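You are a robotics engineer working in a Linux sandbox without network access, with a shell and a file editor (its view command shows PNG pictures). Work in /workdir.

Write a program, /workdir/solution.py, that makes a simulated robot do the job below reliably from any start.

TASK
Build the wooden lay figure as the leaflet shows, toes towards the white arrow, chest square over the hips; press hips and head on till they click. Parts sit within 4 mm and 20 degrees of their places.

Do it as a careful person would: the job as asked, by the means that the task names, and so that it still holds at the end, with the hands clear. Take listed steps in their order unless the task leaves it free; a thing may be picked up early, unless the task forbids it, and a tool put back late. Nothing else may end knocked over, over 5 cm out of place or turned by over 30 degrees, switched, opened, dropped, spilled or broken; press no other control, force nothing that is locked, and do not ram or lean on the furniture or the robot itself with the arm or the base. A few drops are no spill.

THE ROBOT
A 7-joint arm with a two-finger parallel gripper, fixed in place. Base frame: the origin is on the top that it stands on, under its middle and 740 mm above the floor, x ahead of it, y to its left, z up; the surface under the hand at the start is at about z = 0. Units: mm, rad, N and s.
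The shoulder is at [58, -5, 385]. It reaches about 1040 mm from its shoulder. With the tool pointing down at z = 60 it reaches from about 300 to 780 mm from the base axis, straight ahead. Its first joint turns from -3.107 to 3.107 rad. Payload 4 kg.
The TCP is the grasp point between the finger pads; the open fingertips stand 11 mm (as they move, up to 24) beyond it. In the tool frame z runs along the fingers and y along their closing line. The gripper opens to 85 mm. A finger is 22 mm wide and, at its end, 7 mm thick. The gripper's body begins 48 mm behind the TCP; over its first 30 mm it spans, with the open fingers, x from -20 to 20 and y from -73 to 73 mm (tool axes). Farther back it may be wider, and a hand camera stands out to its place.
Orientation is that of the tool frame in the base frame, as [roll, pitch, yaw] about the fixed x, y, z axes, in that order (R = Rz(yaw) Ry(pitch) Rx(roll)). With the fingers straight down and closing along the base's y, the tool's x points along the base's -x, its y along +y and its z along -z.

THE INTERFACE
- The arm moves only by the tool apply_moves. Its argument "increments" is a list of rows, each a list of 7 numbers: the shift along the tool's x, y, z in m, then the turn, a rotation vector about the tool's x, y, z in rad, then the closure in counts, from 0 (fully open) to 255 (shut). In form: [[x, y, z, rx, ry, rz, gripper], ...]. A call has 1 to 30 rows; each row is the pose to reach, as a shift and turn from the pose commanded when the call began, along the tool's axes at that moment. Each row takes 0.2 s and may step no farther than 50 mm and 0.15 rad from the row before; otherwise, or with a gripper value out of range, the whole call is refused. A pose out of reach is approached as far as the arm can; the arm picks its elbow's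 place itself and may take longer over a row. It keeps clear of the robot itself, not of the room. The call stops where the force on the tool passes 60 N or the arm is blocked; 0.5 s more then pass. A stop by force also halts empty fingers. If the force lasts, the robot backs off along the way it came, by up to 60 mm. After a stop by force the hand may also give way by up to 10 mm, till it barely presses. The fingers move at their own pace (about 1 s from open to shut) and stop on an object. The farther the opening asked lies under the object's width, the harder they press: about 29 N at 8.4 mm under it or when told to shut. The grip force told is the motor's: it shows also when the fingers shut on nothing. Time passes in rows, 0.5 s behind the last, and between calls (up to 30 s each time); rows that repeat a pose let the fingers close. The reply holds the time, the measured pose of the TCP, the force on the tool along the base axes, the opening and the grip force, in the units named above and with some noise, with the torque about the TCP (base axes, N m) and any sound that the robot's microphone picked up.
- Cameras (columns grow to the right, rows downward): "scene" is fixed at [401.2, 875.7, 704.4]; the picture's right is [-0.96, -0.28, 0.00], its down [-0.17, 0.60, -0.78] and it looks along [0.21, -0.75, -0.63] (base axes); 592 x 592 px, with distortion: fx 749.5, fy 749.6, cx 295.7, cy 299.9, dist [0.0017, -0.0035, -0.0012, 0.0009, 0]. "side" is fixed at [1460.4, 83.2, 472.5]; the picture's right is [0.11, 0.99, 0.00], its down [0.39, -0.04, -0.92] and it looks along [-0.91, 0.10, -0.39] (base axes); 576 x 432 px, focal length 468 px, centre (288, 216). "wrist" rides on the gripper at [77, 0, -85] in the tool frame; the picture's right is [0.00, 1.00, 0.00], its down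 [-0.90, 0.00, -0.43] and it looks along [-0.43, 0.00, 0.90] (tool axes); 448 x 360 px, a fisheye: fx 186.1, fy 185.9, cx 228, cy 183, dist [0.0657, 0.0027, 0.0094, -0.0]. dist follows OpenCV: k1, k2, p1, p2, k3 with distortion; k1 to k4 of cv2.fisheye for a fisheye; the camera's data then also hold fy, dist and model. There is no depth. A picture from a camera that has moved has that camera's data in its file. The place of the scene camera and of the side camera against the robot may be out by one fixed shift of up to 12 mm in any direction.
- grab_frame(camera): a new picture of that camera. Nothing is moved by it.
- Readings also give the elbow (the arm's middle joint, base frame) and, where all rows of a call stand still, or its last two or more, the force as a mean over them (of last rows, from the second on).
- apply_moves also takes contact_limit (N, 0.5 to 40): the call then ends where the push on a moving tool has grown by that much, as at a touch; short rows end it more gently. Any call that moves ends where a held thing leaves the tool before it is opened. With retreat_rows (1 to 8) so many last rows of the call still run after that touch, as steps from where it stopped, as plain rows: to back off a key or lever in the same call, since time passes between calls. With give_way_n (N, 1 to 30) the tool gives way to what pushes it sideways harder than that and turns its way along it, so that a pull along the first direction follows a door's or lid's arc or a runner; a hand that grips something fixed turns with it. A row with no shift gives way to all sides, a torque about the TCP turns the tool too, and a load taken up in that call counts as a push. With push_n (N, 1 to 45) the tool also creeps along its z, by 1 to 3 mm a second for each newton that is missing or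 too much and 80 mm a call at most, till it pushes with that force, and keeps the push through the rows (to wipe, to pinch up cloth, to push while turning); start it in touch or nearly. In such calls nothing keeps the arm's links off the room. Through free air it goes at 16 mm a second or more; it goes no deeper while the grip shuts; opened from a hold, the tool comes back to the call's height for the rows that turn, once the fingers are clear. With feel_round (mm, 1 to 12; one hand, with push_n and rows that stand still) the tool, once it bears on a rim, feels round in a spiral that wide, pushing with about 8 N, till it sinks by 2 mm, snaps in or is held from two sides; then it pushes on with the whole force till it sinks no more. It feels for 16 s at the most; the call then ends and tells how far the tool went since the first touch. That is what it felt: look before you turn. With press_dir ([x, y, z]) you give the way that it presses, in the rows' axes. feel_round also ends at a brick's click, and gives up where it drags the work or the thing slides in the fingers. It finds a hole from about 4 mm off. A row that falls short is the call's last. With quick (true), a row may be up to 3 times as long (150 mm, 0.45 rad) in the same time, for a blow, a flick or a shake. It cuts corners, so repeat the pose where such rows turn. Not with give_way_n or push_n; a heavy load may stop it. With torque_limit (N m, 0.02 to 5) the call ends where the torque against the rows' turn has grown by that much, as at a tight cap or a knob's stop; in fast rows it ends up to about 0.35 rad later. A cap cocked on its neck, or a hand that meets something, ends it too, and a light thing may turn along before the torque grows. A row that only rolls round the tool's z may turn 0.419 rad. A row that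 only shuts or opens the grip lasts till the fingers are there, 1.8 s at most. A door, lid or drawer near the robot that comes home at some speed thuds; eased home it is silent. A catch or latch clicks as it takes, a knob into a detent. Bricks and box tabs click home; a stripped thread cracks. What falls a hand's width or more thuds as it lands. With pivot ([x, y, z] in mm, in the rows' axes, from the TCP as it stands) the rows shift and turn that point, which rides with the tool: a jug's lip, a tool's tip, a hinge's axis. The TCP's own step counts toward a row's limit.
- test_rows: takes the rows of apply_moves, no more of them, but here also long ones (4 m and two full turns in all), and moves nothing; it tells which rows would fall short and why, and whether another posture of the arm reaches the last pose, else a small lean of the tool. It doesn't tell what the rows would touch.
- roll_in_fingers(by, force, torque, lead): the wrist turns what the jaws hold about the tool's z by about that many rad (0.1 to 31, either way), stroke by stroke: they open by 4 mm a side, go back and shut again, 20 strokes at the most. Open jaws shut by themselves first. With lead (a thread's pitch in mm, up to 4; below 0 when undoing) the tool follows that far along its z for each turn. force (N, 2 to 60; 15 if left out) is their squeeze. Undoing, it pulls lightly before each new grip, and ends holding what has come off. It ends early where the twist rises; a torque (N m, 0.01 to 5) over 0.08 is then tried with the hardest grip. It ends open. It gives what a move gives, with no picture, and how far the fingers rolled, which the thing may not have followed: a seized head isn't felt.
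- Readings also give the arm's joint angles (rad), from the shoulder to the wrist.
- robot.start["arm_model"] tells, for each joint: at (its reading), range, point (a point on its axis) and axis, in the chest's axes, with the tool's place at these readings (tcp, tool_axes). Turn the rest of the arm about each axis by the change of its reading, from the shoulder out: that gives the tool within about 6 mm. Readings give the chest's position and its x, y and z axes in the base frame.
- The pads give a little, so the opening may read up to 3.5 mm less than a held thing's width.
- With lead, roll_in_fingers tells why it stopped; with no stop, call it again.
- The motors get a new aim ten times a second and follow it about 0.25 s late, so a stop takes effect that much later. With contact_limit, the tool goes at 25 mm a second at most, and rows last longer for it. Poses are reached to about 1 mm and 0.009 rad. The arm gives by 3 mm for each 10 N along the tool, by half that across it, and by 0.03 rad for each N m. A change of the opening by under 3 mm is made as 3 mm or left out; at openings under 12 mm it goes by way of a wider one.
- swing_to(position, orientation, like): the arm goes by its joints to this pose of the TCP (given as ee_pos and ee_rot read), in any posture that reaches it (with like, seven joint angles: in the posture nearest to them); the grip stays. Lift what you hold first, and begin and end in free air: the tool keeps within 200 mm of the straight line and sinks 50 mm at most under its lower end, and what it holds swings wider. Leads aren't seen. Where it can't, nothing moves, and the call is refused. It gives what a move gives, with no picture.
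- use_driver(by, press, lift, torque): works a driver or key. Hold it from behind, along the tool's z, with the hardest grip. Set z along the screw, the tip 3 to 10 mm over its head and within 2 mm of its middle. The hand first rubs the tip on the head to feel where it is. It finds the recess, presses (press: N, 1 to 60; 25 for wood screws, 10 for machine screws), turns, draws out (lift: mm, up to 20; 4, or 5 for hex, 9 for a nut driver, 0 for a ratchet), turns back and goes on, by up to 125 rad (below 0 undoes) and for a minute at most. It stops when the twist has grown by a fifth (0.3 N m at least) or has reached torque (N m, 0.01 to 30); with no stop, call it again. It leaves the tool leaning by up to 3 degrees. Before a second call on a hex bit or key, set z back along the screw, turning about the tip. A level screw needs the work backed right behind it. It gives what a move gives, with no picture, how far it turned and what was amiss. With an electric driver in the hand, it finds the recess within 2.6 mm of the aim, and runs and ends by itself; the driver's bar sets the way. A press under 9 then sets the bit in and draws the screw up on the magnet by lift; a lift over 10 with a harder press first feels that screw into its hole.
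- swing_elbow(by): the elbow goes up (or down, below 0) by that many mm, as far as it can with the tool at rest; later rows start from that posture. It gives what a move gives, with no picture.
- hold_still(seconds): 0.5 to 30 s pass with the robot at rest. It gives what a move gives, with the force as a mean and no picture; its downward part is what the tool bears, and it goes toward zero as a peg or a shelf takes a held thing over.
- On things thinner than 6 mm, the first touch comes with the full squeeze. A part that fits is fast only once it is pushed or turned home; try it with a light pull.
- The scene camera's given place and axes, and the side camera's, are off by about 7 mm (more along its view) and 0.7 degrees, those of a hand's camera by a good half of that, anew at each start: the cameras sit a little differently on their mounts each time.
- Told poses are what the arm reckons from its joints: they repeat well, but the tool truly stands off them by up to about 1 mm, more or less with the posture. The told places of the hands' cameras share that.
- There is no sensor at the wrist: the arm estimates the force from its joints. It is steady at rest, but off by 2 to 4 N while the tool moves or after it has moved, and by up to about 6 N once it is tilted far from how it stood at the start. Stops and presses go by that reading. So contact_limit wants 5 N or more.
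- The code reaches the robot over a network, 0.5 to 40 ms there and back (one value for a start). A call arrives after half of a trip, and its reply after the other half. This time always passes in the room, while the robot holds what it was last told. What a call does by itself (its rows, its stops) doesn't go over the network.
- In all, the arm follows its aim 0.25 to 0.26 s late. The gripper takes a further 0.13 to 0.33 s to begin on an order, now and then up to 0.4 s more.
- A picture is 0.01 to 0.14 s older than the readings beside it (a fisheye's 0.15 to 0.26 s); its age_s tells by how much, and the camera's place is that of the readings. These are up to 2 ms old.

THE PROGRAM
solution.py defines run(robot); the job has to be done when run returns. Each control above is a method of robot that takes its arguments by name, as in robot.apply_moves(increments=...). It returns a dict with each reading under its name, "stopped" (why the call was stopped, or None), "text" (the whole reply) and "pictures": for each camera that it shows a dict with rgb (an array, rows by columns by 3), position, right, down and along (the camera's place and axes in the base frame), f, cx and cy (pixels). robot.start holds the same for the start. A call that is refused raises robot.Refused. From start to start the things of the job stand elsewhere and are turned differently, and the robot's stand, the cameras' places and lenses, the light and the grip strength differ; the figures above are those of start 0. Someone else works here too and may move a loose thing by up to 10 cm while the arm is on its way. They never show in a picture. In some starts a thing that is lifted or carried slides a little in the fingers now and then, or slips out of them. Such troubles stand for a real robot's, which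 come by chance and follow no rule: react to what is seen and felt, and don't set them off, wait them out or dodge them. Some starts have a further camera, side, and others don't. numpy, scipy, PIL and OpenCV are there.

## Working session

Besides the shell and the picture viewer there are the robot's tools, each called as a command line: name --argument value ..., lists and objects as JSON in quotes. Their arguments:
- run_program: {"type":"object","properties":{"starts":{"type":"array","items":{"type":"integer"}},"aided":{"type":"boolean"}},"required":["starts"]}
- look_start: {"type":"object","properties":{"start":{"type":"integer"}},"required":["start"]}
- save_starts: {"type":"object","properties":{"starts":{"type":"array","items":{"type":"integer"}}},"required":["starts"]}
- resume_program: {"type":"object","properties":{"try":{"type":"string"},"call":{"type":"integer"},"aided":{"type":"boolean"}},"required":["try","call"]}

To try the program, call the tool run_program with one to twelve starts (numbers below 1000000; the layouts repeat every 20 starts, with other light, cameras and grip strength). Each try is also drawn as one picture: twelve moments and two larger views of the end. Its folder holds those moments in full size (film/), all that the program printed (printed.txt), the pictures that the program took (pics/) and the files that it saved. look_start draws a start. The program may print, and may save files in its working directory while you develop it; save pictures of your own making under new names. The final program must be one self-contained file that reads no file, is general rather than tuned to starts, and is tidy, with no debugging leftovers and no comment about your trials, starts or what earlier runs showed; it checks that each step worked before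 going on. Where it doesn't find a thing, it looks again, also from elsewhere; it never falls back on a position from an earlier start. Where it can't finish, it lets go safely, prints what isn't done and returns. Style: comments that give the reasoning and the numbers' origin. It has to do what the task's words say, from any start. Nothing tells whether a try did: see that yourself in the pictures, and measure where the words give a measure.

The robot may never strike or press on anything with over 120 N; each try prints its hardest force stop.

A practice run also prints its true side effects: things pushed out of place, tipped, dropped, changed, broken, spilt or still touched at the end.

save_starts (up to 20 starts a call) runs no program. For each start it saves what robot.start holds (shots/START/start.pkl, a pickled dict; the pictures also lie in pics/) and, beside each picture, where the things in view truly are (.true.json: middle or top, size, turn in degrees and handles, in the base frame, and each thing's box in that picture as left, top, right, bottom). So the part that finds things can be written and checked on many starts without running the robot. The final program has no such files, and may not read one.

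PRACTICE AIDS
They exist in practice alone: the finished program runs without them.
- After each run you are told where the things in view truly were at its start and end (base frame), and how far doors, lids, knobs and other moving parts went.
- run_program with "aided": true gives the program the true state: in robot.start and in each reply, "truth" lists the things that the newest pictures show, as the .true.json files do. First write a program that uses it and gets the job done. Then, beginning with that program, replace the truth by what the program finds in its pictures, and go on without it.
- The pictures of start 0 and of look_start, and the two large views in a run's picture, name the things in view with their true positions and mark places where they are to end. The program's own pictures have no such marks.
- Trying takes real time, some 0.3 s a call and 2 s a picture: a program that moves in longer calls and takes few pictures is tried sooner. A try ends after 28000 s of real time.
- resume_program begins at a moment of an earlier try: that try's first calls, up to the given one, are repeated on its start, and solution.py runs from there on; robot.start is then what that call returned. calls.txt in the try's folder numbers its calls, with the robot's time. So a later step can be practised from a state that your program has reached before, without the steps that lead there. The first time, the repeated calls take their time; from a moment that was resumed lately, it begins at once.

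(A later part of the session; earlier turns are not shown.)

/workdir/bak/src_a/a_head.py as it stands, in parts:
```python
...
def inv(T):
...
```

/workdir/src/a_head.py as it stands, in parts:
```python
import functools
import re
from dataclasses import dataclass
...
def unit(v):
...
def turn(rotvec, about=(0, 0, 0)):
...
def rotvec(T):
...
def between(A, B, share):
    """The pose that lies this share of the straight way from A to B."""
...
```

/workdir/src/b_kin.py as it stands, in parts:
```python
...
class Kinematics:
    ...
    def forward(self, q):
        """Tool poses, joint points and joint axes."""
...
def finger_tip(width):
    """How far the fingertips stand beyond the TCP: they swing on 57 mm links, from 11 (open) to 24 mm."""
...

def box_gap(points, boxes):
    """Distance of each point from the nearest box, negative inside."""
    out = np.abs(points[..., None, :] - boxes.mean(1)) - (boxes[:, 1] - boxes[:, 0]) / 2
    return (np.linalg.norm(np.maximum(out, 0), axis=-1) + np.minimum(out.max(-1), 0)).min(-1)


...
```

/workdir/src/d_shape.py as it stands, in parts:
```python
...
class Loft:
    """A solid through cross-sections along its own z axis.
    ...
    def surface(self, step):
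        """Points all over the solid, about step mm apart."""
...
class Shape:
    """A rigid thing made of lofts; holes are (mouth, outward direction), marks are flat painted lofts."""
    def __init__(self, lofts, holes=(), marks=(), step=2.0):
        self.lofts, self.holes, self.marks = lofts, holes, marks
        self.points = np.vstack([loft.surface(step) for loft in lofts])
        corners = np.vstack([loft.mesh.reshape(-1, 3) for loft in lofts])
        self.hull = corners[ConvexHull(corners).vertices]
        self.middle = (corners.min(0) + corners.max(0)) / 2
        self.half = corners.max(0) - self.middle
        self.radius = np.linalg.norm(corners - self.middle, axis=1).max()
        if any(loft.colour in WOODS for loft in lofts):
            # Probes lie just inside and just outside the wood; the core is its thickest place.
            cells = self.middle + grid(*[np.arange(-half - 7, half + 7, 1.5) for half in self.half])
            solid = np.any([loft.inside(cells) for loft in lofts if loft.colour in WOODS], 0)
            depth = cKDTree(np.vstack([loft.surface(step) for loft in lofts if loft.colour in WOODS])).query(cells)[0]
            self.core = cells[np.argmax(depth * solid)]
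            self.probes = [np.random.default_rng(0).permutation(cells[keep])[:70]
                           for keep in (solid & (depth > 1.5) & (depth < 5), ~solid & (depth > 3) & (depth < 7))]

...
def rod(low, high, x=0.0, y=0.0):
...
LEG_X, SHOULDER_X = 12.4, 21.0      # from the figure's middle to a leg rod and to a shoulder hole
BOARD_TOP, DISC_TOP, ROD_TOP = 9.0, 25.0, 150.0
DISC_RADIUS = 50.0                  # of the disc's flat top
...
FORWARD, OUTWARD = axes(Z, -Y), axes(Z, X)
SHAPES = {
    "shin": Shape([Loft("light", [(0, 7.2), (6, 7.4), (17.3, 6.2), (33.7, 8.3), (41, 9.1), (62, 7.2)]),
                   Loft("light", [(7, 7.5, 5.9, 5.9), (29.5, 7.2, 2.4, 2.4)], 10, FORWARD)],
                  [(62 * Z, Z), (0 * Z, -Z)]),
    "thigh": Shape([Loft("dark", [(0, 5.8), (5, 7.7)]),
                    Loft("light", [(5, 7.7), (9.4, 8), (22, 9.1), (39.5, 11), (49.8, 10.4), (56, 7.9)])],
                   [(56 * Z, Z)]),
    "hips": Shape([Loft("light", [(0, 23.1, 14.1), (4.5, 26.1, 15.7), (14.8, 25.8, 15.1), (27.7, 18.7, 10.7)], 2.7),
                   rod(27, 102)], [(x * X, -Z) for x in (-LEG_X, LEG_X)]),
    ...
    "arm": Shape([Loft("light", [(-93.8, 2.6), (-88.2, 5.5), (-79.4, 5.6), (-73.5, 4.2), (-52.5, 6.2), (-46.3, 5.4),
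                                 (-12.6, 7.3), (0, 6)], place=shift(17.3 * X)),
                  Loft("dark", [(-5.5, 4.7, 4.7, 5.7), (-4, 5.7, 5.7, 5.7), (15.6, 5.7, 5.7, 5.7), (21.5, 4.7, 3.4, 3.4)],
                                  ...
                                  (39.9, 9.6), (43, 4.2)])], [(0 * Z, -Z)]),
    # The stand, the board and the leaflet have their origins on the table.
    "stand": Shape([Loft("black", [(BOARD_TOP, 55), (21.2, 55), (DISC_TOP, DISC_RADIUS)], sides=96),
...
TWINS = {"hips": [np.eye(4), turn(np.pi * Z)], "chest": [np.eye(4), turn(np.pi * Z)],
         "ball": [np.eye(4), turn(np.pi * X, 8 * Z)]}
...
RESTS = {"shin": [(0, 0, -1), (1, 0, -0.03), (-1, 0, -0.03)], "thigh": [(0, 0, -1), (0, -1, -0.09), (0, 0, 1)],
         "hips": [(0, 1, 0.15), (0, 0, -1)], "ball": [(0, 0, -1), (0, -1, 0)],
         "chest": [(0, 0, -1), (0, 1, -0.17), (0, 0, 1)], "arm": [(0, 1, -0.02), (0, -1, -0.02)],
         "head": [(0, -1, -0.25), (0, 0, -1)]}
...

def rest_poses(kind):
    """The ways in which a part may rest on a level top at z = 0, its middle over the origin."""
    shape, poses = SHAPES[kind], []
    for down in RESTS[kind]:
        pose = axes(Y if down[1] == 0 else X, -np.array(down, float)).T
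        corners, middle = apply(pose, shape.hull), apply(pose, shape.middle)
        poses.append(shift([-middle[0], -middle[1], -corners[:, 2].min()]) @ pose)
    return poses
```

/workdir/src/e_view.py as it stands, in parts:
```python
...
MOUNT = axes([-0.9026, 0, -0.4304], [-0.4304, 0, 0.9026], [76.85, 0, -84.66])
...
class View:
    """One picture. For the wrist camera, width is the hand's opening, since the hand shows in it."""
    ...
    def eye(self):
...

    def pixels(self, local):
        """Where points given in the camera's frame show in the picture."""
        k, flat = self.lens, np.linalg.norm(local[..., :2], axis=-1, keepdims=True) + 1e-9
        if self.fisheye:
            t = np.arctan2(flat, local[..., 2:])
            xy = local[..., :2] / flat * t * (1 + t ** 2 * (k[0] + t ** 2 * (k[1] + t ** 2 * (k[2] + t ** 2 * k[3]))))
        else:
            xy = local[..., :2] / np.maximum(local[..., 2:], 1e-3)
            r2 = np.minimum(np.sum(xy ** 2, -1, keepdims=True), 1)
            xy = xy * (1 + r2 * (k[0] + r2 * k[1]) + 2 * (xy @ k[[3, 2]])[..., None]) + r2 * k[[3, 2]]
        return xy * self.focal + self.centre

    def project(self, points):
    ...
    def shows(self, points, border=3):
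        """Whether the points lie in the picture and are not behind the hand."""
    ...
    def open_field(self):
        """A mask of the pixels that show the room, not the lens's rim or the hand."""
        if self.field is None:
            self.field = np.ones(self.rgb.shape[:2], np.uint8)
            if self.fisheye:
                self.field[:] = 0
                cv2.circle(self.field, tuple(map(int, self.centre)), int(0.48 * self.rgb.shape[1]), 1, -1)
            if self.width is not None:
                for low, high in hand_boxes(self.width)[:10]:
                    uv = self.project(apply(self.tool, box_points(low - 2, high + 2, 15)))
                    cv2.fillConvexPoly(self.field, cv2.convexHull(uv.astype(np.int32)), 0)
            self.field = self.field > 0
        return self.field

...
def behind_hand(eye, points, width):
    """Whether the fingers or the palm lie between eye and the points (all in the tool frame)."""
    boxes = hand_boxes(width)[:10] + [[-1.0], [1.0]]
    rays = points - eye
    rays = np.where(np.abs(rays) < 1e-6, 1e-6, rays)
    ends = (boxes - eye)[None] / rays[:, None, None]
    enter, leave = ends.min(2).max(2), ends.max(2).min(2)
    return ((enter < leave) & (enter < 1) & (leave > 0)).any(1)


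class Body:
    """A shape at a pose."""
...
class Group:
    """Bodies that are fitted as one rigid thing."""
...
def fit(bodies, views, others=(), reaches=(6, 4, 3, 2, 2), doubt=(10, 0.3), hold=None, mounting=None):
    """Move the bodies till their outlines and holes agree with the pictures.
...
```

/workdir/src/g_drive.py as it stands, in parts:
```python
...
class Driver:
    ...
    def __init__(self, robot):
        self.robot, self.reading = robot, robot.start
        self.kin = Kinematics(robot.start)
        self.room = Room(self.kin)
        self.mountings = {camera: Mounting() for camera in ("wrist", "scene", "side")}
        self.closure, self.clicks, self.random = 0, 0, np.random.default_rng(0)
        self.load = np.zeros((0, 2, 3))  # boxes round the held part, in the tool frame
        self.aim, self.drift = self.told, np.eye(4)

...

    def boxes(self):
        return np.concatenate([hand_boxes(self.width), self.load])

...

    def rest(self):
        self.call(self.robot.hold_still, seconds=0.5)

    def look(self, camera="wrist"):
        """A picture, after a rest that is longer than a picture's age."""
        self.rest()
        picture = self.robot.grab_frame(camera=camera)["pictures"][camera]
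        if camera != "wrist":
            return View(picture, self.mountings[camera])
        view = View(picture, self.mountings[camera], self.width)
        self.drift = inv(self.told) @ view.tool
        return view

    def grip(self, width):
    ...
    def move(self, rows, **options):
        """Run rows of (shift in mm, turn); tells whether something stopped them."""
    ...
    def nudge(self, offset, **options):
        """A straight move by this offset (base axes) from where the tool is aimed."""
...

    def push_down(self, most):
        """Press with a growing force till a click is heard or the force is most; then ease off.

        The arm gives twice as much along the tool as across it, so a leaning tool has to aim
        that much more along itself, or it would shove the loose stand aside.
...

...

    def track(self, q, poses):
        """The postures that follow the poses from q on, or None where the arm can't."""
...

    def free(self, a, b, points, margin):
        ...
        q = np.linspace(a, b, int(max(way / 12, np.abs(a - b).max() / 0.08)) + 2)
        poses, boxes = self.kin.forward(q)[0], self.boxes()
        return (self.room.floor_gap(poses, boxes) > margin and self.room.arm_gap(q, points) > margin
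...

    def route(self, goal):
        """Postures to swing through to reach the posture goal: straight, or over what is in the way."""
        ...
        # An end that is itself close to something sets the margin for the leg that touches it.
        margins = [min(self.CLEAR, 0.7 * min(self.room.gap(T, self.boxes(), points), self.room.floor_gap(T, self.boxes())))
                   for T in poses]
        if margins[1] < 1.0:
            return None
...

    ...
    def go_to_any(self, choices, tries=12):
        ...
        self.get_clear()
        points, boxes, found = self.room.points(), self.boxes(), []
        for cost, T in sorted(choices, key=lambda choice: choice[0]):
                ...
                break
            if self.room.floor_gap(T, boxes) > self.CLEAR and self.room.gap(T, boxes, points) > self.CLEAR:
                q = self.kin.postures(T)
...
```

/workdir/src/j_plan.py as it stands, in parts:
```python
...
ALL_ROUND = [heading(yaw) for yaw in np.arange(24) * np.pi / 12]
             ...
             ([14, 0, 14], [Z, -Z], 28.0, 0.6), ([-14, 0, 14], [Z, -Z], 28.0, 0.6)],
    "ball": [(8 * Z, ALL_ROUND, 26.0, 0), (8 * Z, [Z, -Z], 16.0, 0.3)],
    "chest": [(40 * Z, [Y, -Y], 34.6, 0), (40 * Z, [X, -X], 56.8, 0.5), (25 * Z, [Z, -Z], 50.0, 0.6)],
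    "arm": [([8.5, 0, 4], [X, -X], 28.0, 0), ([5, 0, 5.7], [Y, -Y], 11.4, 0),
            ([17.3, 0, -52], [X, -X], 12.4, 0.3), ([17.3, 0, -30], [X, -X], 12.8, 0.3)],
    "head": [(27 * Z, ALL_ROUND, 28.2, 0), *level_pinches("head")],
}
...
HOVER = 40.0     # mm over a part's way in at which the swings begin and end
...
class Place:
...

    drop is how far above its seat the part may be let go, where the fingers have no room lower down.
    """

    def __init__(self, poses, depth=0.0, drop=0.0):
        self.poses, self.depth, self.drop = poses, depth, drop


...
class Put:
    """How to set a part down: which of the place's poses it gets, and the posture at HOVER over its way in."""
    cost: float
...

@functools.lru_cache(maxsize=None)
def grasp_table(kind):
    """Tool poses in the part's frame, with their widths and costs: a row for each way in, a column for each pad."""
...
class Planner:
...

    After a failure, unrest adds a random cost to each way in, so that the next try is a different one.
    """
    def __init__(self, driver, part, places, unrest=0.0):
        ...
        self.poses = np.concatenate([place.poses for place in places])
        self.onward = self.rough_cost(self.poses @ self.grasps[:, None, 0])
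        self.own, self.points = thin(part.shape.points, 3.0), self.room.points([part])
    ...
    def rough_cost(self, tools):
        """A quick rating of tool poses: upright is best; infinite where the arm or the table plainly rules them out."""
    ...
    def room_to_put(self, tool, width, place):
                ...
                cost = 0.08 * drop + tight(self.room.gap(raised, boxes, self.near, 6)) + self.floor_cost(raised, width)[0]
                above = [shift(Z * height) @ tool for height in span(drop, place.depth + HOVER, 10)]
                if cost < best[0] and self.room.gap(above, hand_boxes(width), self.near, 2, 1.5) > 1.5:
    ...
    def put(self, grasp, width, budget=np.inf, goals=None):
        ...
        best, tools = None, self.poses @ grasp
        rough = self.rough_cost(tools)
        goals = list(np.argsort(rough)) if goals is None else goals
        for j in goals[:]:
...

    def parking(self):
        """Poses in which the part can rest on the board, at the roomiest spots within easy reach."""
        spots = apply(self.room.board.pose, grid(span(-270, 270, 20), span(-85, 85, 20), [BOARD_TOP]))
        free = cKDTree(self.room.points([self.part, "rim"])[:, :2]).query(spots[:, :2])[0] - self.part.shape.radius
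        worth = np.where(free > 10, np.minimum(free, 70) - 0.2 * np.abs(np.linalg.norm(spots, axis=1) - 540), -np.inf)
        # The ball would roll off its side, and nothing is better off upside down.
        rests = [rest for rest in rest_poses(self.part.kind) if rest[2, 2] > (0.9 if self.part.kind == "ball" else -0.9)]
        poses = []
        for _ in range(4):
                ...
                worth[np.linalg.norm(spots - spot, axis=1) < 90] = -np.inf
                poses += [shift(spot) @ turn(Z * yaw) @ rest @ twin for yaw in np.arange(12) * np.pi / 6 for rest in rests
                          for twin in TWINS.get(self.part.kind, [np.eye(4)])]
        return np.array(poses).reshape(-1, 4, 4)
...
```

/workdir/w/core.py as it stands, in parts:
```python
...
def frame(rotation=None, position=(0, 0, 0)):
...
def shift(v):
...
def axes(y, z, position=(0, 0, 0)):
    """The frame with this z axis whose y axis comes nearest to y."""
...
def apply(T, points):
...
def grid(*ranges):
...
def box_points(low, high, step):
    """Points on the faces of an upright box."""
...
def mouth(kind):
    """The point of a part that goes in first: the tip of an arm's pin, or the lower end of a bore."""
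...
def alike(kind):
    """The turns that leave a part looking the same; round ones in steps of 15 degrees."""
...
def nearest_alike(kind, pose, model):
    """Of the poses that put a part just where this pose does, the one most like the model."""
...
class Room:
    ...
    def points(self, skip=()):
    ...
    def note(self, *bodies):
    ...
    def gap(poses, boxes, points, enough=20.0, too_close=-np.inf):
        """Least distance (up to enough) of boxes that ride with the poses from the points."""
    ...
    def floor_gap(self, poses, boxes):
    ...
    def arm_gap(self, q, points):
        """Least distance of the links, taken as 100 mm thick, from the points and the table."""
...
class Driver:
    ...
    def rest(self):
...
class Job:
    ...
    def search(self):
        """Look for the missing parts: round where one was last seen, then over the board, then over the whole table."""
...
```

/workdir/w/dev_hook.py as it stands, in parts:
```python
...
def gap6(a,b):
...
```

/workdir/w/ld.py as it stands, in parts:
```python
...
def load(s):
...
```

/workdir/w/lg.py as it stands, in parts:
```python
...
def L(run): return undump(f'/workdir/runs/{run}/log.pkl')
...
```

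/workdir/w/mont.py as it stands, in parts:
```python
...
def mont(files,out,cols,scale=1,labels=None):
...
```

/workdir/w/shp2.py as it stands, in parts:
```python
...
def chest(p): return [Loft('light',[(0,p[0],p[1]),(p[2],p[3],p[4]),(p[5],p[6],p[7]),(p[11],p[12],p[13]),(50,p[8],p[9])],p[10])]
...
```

```bash
cd /workdir; python - <<'E'
def sub(f,a,b,n=1):
    s=open(f).read(); assert s.count(a)>=1,(f,a); assert n!=1 or s.count(a)==1,(f,a,s.count(a)); open(f,'w').write(s.replace(a,b))
# ---- shapes
f='src/d_shape.py'
s=open(f).read()
a=s.index('    "hips": Shape('); b=s.index('    # The stand, the board')
s=s[:a]+'''    "hips": Shape([Loft("light", [(0, 22.7, 13.7), (4.5, 26, 15.7), (14.6, 25.9, 15.6), (27.7, 19.2, 11.1)], 2.6),
                   rod(27, 102)], [(x * X, -Z) for x in (-LEG_X, LEG_X)]),
    "ball": Shape([Loft("dark", [(0, 9), (2.1, 10.9), (4.7, 12.5), (8, 13.3), (11.3, 12.5), (13.9, 10.9), (16, 9)])],
                  [(16 * Z, Z), (0 * Z, -Z)]),
    "chest": Shape([Loft("light", [(0, 18.3, 11.4), (13.3, 23.1, 13.9), (32.6, 28.2, 17), (44.9, 29, 17.5),
                                   (50, 28.5, 17.2)], 2.6)],
                   [(x * X + 50 * Z, Z) for x in (-SHOULDER_X, 0, SHOULDER_X)] + [(0 * Z, -Z)]),
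    "arm": Shape([Loft("light", [(-94.1, 2.2), (-88.3, 5.4), (-79.4, 5.5), (-73.3, 4.3), (-52.9, 6.1), (-46.2, 5.4),
                                 (-13, 7.3), (0, 6.1)], place=shift(LIMB_X * X)),
                  Loft("dark", [(-5.3, 5.8, 4.5, 5.5), (-4.1, 6.8, 5.5, 5.5), (16, 6.8, 5.5, 5.5), (21.5, 5.3, 3.4, 3.2)],
                       8, OUTWARD),
                  rod(-22, 0.5)]),
    "head": Shape([Loft("light", [(0, 5.8), (6.2, 6.7), (8.3, 5.7), (10.6, 7), (15.1, 10.7), (22.9, 13.3), (27.9, 14),
                                  (34.1, 13.3), (40.7, 8.9), (43, 3.5)])], [(0 * Z, -Z)]),
'''+s[b:]
open(f,'w').write(s)
sub(f,'''BOARD_TOP, DISC_TOP, ROD_TOP''','''LIMB_X = 17.6                       # from an arm's pin out to its limb
BOARD_TOP, DISC_TOP, ROD_TOP''')
sub(f,'''        corners = np.vstack([loft.mesh.reshape(-1, 3) for loft in lofts])
''','''        corners = np.vstack([loft.mesh.reshape(-1, 3) for loft in lofts])
        # Boxes round slices of about 20 mm stand in for the shape where it is carried.
        slices = [piece for points in (loft.surface(step) for loft in lofts)
                  for piece in np.array_split(points[np.argsort(points[:, 2])], int(np.ptp(points[:, 2]) / 20) + 1)]
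        self.boxes = np.array([[piece.min(0), piece.max(0)] for piece in slices])
''')
sub('src/i_parts.py','17.3 * X','LIMB_X * X')
f='src/j_plan.py'
sub(f,'''(8 * Z, ALL_ROUND, 26.0, 0)''','''(8 * Z, ALL_ROUND, 26.6, 0)''')
sub(f,'''56.8, 0.5''','''57.8, 0.5''')
sub(f,'''([8.5, 0, 4], [X, -X], 28.0, 0), ([5, 0, 5.7], [Y, -Y], 11.4, 0),
            ([17.3, 0, -52], [X, -X], 12.4, 0.3), ([17.3, 0, -30], [X, -X], 12.8, 0.3)],''','''([8.8, 0, 4], [X, -X], 28.4, 0), ([5, 0, 5.5], [Y, -Y], 13.8, 0),
            ([LIMB_X, 0, -52], [X, -X], 12.4, 0.3), ([LIMB_X, 0, -30], [X, -X], 12.8, 0.3)],''')
sub(f,'(27 * Z, ALL_ROUND, 28.2, 0)','(28 * Z, ALL_ROUND, 27.8, 0)')
sub(f,'''    drop is how far above its seat the part may be let go, where the fingers have no room lower down.
    """

    def __init__(self, poses, depth=0.0, drop=0.0):
        self.poses, self.depth, self.drop = poses, depth, drop
''','''    drop is how far above its seat the part may be let go, where the fingers have no room lower down,
    and hover how far above it the swing ends.
    """

    def __init__(self, poses, depth=0.0, drop=0.0):
        self.poses, self.depth, self.drop, self.hover = poses, depth, drop, depth + HOVER
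''')
sub(f,'place.depth + HOVER','place.hover',2)
sub(f,'and the posture at HOVER over its way in."""','and the posture in which it hovers."""')
sub(f,'''        rough = self.rough_cost(tools)
''','''        rough = self.rough_cost(tools) + self.whim
''')
sub(f,'''        self.onward = self.rough_cost''','''        self.whim = unrest * driver.random.random(len(self.poses))
        self.onward = self.rough_cost''')
sub(f,'''adds a random cost to each way in, so''','''adds a random cost to each way in and each goal, so''')
sub(f,'''    def parking(self):
        """Poses in which the part can rest on the board, at the roomiest spots within easy reach."""
''','''    def parking(self, rests=None):
        """Poses in which the part can rest on the board, at the roomiest spots within easy reach."""
''')
sub(f,'''        # The ball would roll off its side, and nothing is better off upside down.
        rests = [rest for rest in rest_poses(self.part.kind) if rest[2, 2] > (0.9 if self.part.kind == "ball" else -0.9)]
''','''        if rests is None:
            rests = [rest @ twin for rest in safe_rests(self.part.kind) for twin in TWINS.get(self.part.kind, [np.eye(4)])]
''')
sub(f,''' @ rest @ twin for yaw in np.arange(12) * np.pi / 6 for rest in rests
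                          for twin in TWINS.get(self.part.kind, [np.eye(4)])]''',''' @ rest for yaw in np.arange(12) * np.pi / 6 for rest in rests]''')
f='src/d_shape.py'
s=open(f).read()
s=s[:s.index('def rest_poses')]+'''def grounded(kind, pose):
    """The pose shifted so that the part touches a level top at z = 0, its middle over the origin."""
    shape = SHAPES[kind]
    return shift(-np.append(apply(pose, shape.middle)[:2], apply(pose, shape.hull)[:, 2].min())) @ pose


def rest_poses(kind):
    """The ways in which a part may rest on a level top."""
    return [grounded(kind, axes(Y if down[1] == 0 else X, -np.array(down, float)).T) for down in RESTS[kind]]


def safe_rests(kind):
    """The ways to set a part down: the ball would roll off its side, and nothing is better off upside down."""
    return [rest for rest in rest_poses(kind) if rest[2, 2] > (0.9 if kind == "ball" else -0.9)]


'''
open(f,'w').write(s)
# ---- hand
f='src/b_kin.py'
s=open(f).read()
a=s.index('@functools.lru_cache(maxsize=None)\ndef hand_boxes'); b=s.index('def box_gap')
s=s[:a]+'''def finger_boxes(width, links):
    """Both fingers at this opening, with these boxes for the palm and links of one side."""
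    h, tip = width / 2, finger_tip(width)
    half = [([-11, h, tip - 20], [11, h + 7.5, tip]),
            ([-11, h, tip - 38], [11, h + 13, tip - 20]),
            ([-14, h, tip - 52], [14, h + 26, tip - 38]), *links]
    return np.array(half + [([a[0], -b[1], a[2]], [b[0], -a[1], b[2]]) for a, b in half], float)


@functools.lru_cache(maxsize=None)
def hand_boxes(width):
    """The room that the hand takes at this opening, as boxes (low and high corner) in the tool frame."""
    outer = width / 2 + 31
    links = [([-20, 0, -105], [20, max(outer, 60), -48]), ([-20, width / 4, -48], [20, outer, finger_tip(width) - 48])]
    body = [([-41, -41, -175], [41, 41, -74]),  # the gripper's housing and the wrist
            ([-60, -20, -112], [-35, 20, -64]),  # a box opposite the camera
            ([35, -17, -120], [100, 17, -80]),  # the camera on its bracket
            ([35, -47, -185], [80, 47, -135])]  # the arm's own camera housing
    return np.concatenate([finger_boxes(width, links), body])


@functools.lru_cache(maxsize=None)
def sight_boxes(width):
    """What of the hand stands in its camera's way; it is slimmer than the room that is kept for it."""
    outer = width / 2 + 31
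    return finger_boxes(width, [([-16, 0, -105], [16, max(outer, 60), -56]),
                                ([-20, 0.42 * width - 1, -56], [20, outer, finger_tip(width) - 48])])


'''+s[b:]
open(f,'w').write(s)
f='src/e_view.py'
sub(f,'boxes = hand_boxes(width)[:10] + [[-1.0], [1.0]]','boxes = sight_boxes(width) + [[-1.0], [1.0]]')
sub(f,'for low, high in hand_boxes(self.width)[:10]:\n                    uv = self.project(apply(self.tool, box_points(low - 2, high + 2, 15)))','for low, high in sight_boxes(self.width):\n                    uv = self.project(apply(self.tool, box_points(low - 4, high + 4, 15)))')
E
sh w/bld.sh; cd w; cat > sb.py <<'E'
from lg import *
ims=[]
for run,ns in (('014_start39',(699,431,510,349)),('014_start22',(871,899))):
    D=L(run); V={v.n:v for v in D['views']}
    for n in ns:
        v=V[n]; im=cv2.resize(v.rgb[...,::-1],None,fx=1.5,fy=1.5,interpolation=cv2.INTER_CUBIC)
        P=grid(np.arange(-260,260,1.5),np.arange(-260,260,1.5),[150]); P=apply(v.pose,P)
        uv=v.project(P); s=v.shows(P); m=np.zeros(im.shape[:2],np.uint8)
        for u in uv[s]: cv2.circle(m,tuple(np.int32(u*1.5+.25)),2,1,-1)
        c,_=cv2.findContours(m,cv2.RETR_LIST,cv2.CHAIN_APPROX_NONE); cv2.drawContours(im,c,-1,(0,255,0),1); ims.append(im[180:,90:590])
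mont(ims,'sb.png',3)
E
python sb.py
```

```text
(no output)
```

View /workdir/w/sb.png

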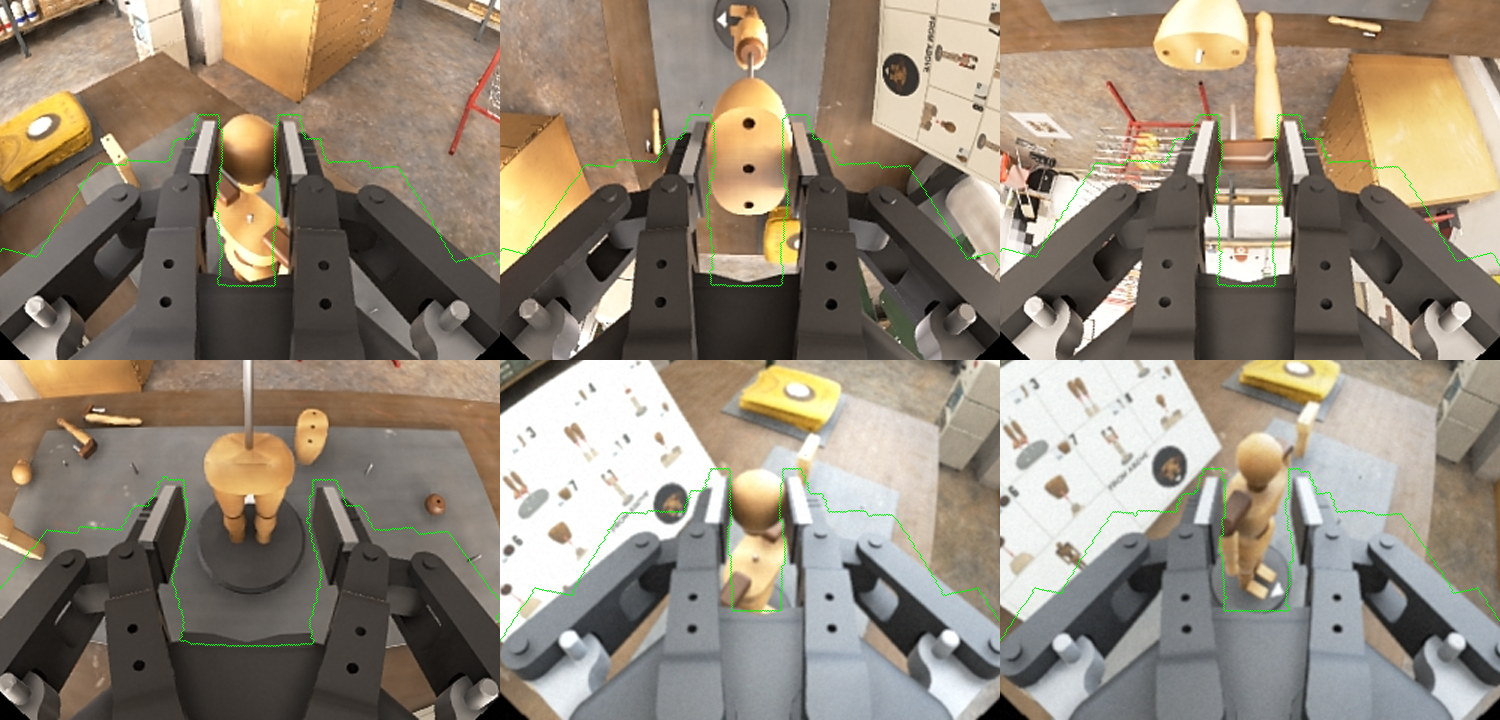

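```bash
cd /workdir; cat > w/ed.py <<'E'
def sub(f,a,b,n=1):
    f='/workdir/src/'+f
    s=open(f).read(); assert s.count(a)==n,(f,a,s.count(a)); open(f,'w').write(s.replace(a,b))
def cut(f,a,b,new):
    f='/workdir/src/'+f
    s=open(f).read(); assert s.count(a)==1,(f,a,s.count(a)); i=s.index(a); j=s.index(b,i+1) if b else len(s); open(f,'w').write(s[:i]+new+s[j:])
E
cd w; python - <<'E'
from ed import *
sub('b_kin.py','[16, max(outer, 60), -56]','[16, max(outer, 60), -54]')
sub('b_kin.py','0.42 * width - 1, -56]','0.42 * width - 1, -54]')
sub('a_head.py','import functools\n','import copy\nimport functools\n')
sub('e_view.py','''    def pixels(self, local):''','''    def moved(self, tool):
        """The wrist camera as it would look with the tool at another pose; the picture stays the old one."""
        other = copy.copy(self)
        other.tool, other.told = tool, tool @ MOUNT
        return other

    def pixels(self, local):''')
f='g_drive.py'
sub(f,'''        self.closure, self.clicks, self.random = 0, 0, np.random.default_rng(0)
        self.load = np.zeros((0, 2, 3))  # boxes round the held part, in the tool frame
''','''        self.closure, self.clicked, self.random = 0, False, np.random.default_rng(0)
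        self.load = None  # the held part, with its pose in the tool frame
        self.view = None  # the wrist camera's last picture
''')
cut(f,'    def boxes(self):','    def rest(self)','''    def clearance(self, poses, points, enough=20.0, too_close=-np.inf):
        """Least distance (up to enough) of the hand and its load, at these tool poses, from the points and the table."""
        solids = [(poses, hand_boxes(self.width))]
        if self.load:
            solids.append((poses @ self.load.pose, self.load.shape.boxes))
        for solid in solids:
            enough = min(enough, self.room.floor_gap(*solid))
            if enough > too_close:
                enough = self.room.gap(*solid, points, enough, too_close)
        return enough

    def call(self, control, **arguments):
        """Work one of the robot's controls; keep the readings, and whether a click was heard."""
        self.reading = control(**arguments)
        self.clicked |= bool(re.search(r"^heard:.*(click|snap)", self.reading["text"], re.MULTILINE))

''')
sub(f,'''        view = View(picture, self.mountings[camera], self.width)
        self.drift = inv(self.told) @ view.tool
        return view
''','''        self.view = View(picture, self.mountings[camera], self.width)
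        self.drift = inv(self.told) @ self.view.tool
        if self.load:
            self.view.carried = [Body(self.load.kind, self.view.tool @ self.load.pose)]
        return self.view
''')
cut(f,'    def push_down(self, most):','    def track(','''    def push_down(self, most, far=6.5):
        """Press with a growing force till a click is heard, the force is most or the tool sank far; then ease off.

        The arm gives twice as much along the tool as across it, so a leaning tool has to aim
        that much more along itself, or it would shove the loose stand aside.
        """
        start, idle = self.told, self.reading["force"][2]
        way = np.append(unit(-start[2, :3] * [1, 1, 2]), np.zeros(3))
        sent = sunk = 0.0
        while not self.clicked and self.reading["force"][2] - idle < most and sunk < far and sent < 16:
            self.move([way])
            sent, sunk = sent + 1, (inv(start) @ self.told)[:3, 3] @ way[:3]
            note("  push", sent, sunk, self.reading["force"][2] - idle, self.clicked)
        self.move([-(sent - sunk + 0.3) * way])
        self.aim = self.told

    def get_clear(self):
        """Rise gently till the hand is clear of everything, as a route needs it to be."""
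        for _ in range(6):
            if self.clearance(self.tool, self.room.points()) > 3 or self.nudge(20 * Z, contact_limit=10):
                return

    def can_glide(self, ways, points, margin):
        """Whether the straight moves (from, to) are clear, and the arm can follow the first."""
        poses = np.array([between(*way, share) for way in ways for share in (0.2, 0.4, 0.7, 1)])
        if self.clearance(poses, points, margin + 1, margin) <= margin:
            return False
        postures = self.track(self.joints, poses[[1, 3]])
        return postures is not None and self.room.arm_gap(postures, points) > 8

''')
cut(f,'        poses, boxes = self.kin.forward(q)[0], self.boxes()','    def route(','''        return (self.room.arm_gap(q, points) > margin
                and self.clearance(self.kin.forward(q)[0], points, margin + 1, margin) > margin)

''')
sub(f,'''        margins = [min(self.CLEAR, 0.7 * min(self.room.gap(T, self.boxes(), points), self.room.floor_gap(T, self.boxes())))
                   for T in poses]
''','''        margins = [min(self.CLEAR, 0.7 * self.clearance(T, points)) for T in poses]
''')
sub(f,'points, boxes, found = self.room.points(), self.boxes(), []','points, found = self.room.points(), []')
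sub(f,'if self.room.floor_gap(T, boxes) > self.CLEAR and self.room.gap(T, boxes, points) > self.CLEAR:','if self.clearance(T, points, 20, self.CLEAR) > 1.5 * self.CLEAR:')
E
cat > /workdir/src/l_figure.py <<'E'
# --------------------------------------------------------------------------
# The figure
# --------------------------------------------------------------------------

PLAY = 0.5  # mm that a part can shift on its rod


class Seat(Place):
    """A place in the figure, given in the frame of the body whose rod or hole makes it.

    twist is how far a part may be turned in it: by as much as moves the far side of what it
    carries by 2 mm, half of what the task allows.
    """

    def __init__(self, figure, kind, carrier, local, depth, drop, twist=np.pi):
        self.figure, self.kind, self.carrier, self.local = figure, kind, carrier, local
        self.depth, self.drop, self.twist = depth, drop, twist
        # An arm's limb hangs beside the chest, so a swing must end with all of it above the chest.
        self.hover = max(depth + HOVER, 15 - SHAPES[kind].hull[:, 2].min())
        self.part, self.mended = None, 0
        self.clicks, self.clicked = kind in ("hips", "head"), False
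        self.aside, self.high, self.turned = np.zeros(2), 0.0, 0.0  # how the part sits here

    @property
    def pose(self):
        return self.figure.body(self.carrier).pose @ self.local

    @property
    def poses(self):
        return self.pose @ np.array(alike(self.kind))

    def sitting(self, high, turned):
        """The pose of a part that sits this high and this far turned. An arm's weight tips it by its pin's play."""
        tipped = turn(Y * 0.035, -11 * Z) if self.kind == "arm" else np.eye(4)
        return self.pose @ shift([*self.aside, high]) @ turn(Z * turned) @ tipped

    def record(self, pose, high):
        """Keep what can be true of a fitted pose: the part can only turn on its rod, and shift by its play."""
        off = inv(self.pose) @ nearest_alike(self.kind, pose, self.pose)
        aside = apply(off, mouth(self.kind) / 2)[:2]
        self.aside, self.high = aside / max(1, np.linalg.norm(aside) / PLAY), high
        self.turned = 0.0 if self.kind == "hips" else rotvec(off)[2]

    def sits_well(self):
        return self.high < 2.5 and abs(self.turned) < self.twist and self.clicked == self.clicks


class Figure:
    """The stand, and the seats in the order of the leaflet with what sits in them."""

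    def __init__(self, stand):
        self.stand = stand
        legs = [X * x for x in (-LEG_X, LEG_X)]
        # Heights add up the parts' lengths; a depth is what then is left of the rod (or the pin's length).
        self.seats = [Seat(self, *row) for row in (
            *[("shin", "stand", shift(leg + DISC_TOP * Z), 125, 4, 0.18) for leg in legs],
            *[("thigh", "stand", shift(leg + 87 * Z), 63, 4) for leg in legs],
            ("hips", "stand", shift(143 * Z), 7, 0),
            ("ball", "hips", shift(28 * Z), 74, 8),
            ("chest", "hips", shift(44 * Z), 58, 4, 0.06),
            *[("arm", "chest", turn(Z * yaw) @ shift([SHOULDER_X, 0, 50]), 22, 12, 0.13) for yaw in (0, np.pi)],
            ("head", "hips", shift(94 * Z), 8, 0))]

    @property
    def filled(self):
        return [seat for seat in self.seats if seat.part]

    @property
    def bodies(self):
        return [self.stand] + [seat.part for seat in self.filled]

    def body(self, kind):
        return next(body for body in self.bodies if body.kind == kind)

    def vacant(self, kind):
        """The empty seats for a kind of part whose rod or hole is there."""
        kinds = [body.kind for body in self.bodies]
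        return [seat for seat in self.seats if seat.kind == kind and not seat.part and seat.carrier in kinds]

    def arrange(self):
        """Put each seated part where its seat has it; the arms go with the chest."""
        for seat in self.filled:
            seat.part.pose = seat.sitting(seat.high, seat.turned)

    def follow(self, views, others):
        """Fit the figure as a whole to the pictures, since the stand is loose; tells whether it was found."""
        group = Group(self.bodies)
        before, best = group.pose, (0.5, None)
        for reaches, doubt in (((4, 3, 2, 2), (1.5, 0.01)), ((12, 8, 5, 3, 2, 2), (8, 0.1))):
            group.pose = before
            match = fit([group], views, others, reaches, doubt, upright)[0]
            note(" follow", len(views), match, group.seen, *gap6(before, group.pose))
            if group.seen < 60:  # too little of it shows to tell
                best = (1.0, before)
            elif match > best[0]:
                best = (match + 0.05, group.pose)
            if best[0] > 0.85:
                break
        group.pose = before if best[1] is None else axes(best[1][:3, 1], Z, best[1][:3, 3])
        return best[1] is not None

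    def examine(self, seat, views, others, highest=0.0):
        """Fit the part in a seat, where it may have turned or hung up as high as highest; gives the best fit."""
        def tried(high, turned):
            part = Body(seat.kind, seat.sitting(high, turned))
            part.match = fit([part], views, others, (4, 3, 2, 2), (0.6, 0.1), threaded(part.pose))[0]
            # What shows counts for or against a pose; hanging up is rare, so it needs the clearer case.
            part.high, part.worth = high, (part.match - 0.5 - 0.06 * (high > 0)) * np.sqrt(min(part.seen, 100))
            return part

        others = [other for other in others if other is not seat.part]
        ways = [tried(high, seat.turned) for high in {0.0, seat.high}]
        if highest > 2.5 or max(way.match for way in ways) < 0.8:
            ways += [tried(high, seat.turned) for high in np.arange(3, max(highest, min(seat.depth, 24)) + 1, 3)]
        best = max(ways, key=lambda way: way.worth)
        if best.match < 0.8 and seat.twist < np.pi:
            ways += [tried(high, turned) for high in {0.0, best.high} for turned in np.linspace(-1.2, 1.2, 9)]
        best = max(ways, key=lambda way: way.worth)
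        if best.match > 0.6 and best.seen > 30:
            seat.record(best.pose, best.high)
            self.arrange()
        note("  exam", seat.kind, len(views), len(ways), best.match, best.seen, seat.aside, seat.high, np.degrees(seat.turned))
        return best


def threaded(pose):
    """A hold for fit: the part keeps this pose's lean and height, which pictures from above tell badly."""
    def hold(body):
        lean = np.column_stack([np.eye(6)[3:5], np.cross(body.pose[:3, 2], pose[:3, 2])[:2]]) / 0.01
        return np.vstack([lean, np.append(np.eye(6)[2], pose[2, 3] - body.pose[2, 3]) / 0.3])
    return hold


E
```

```text
(no output)
```

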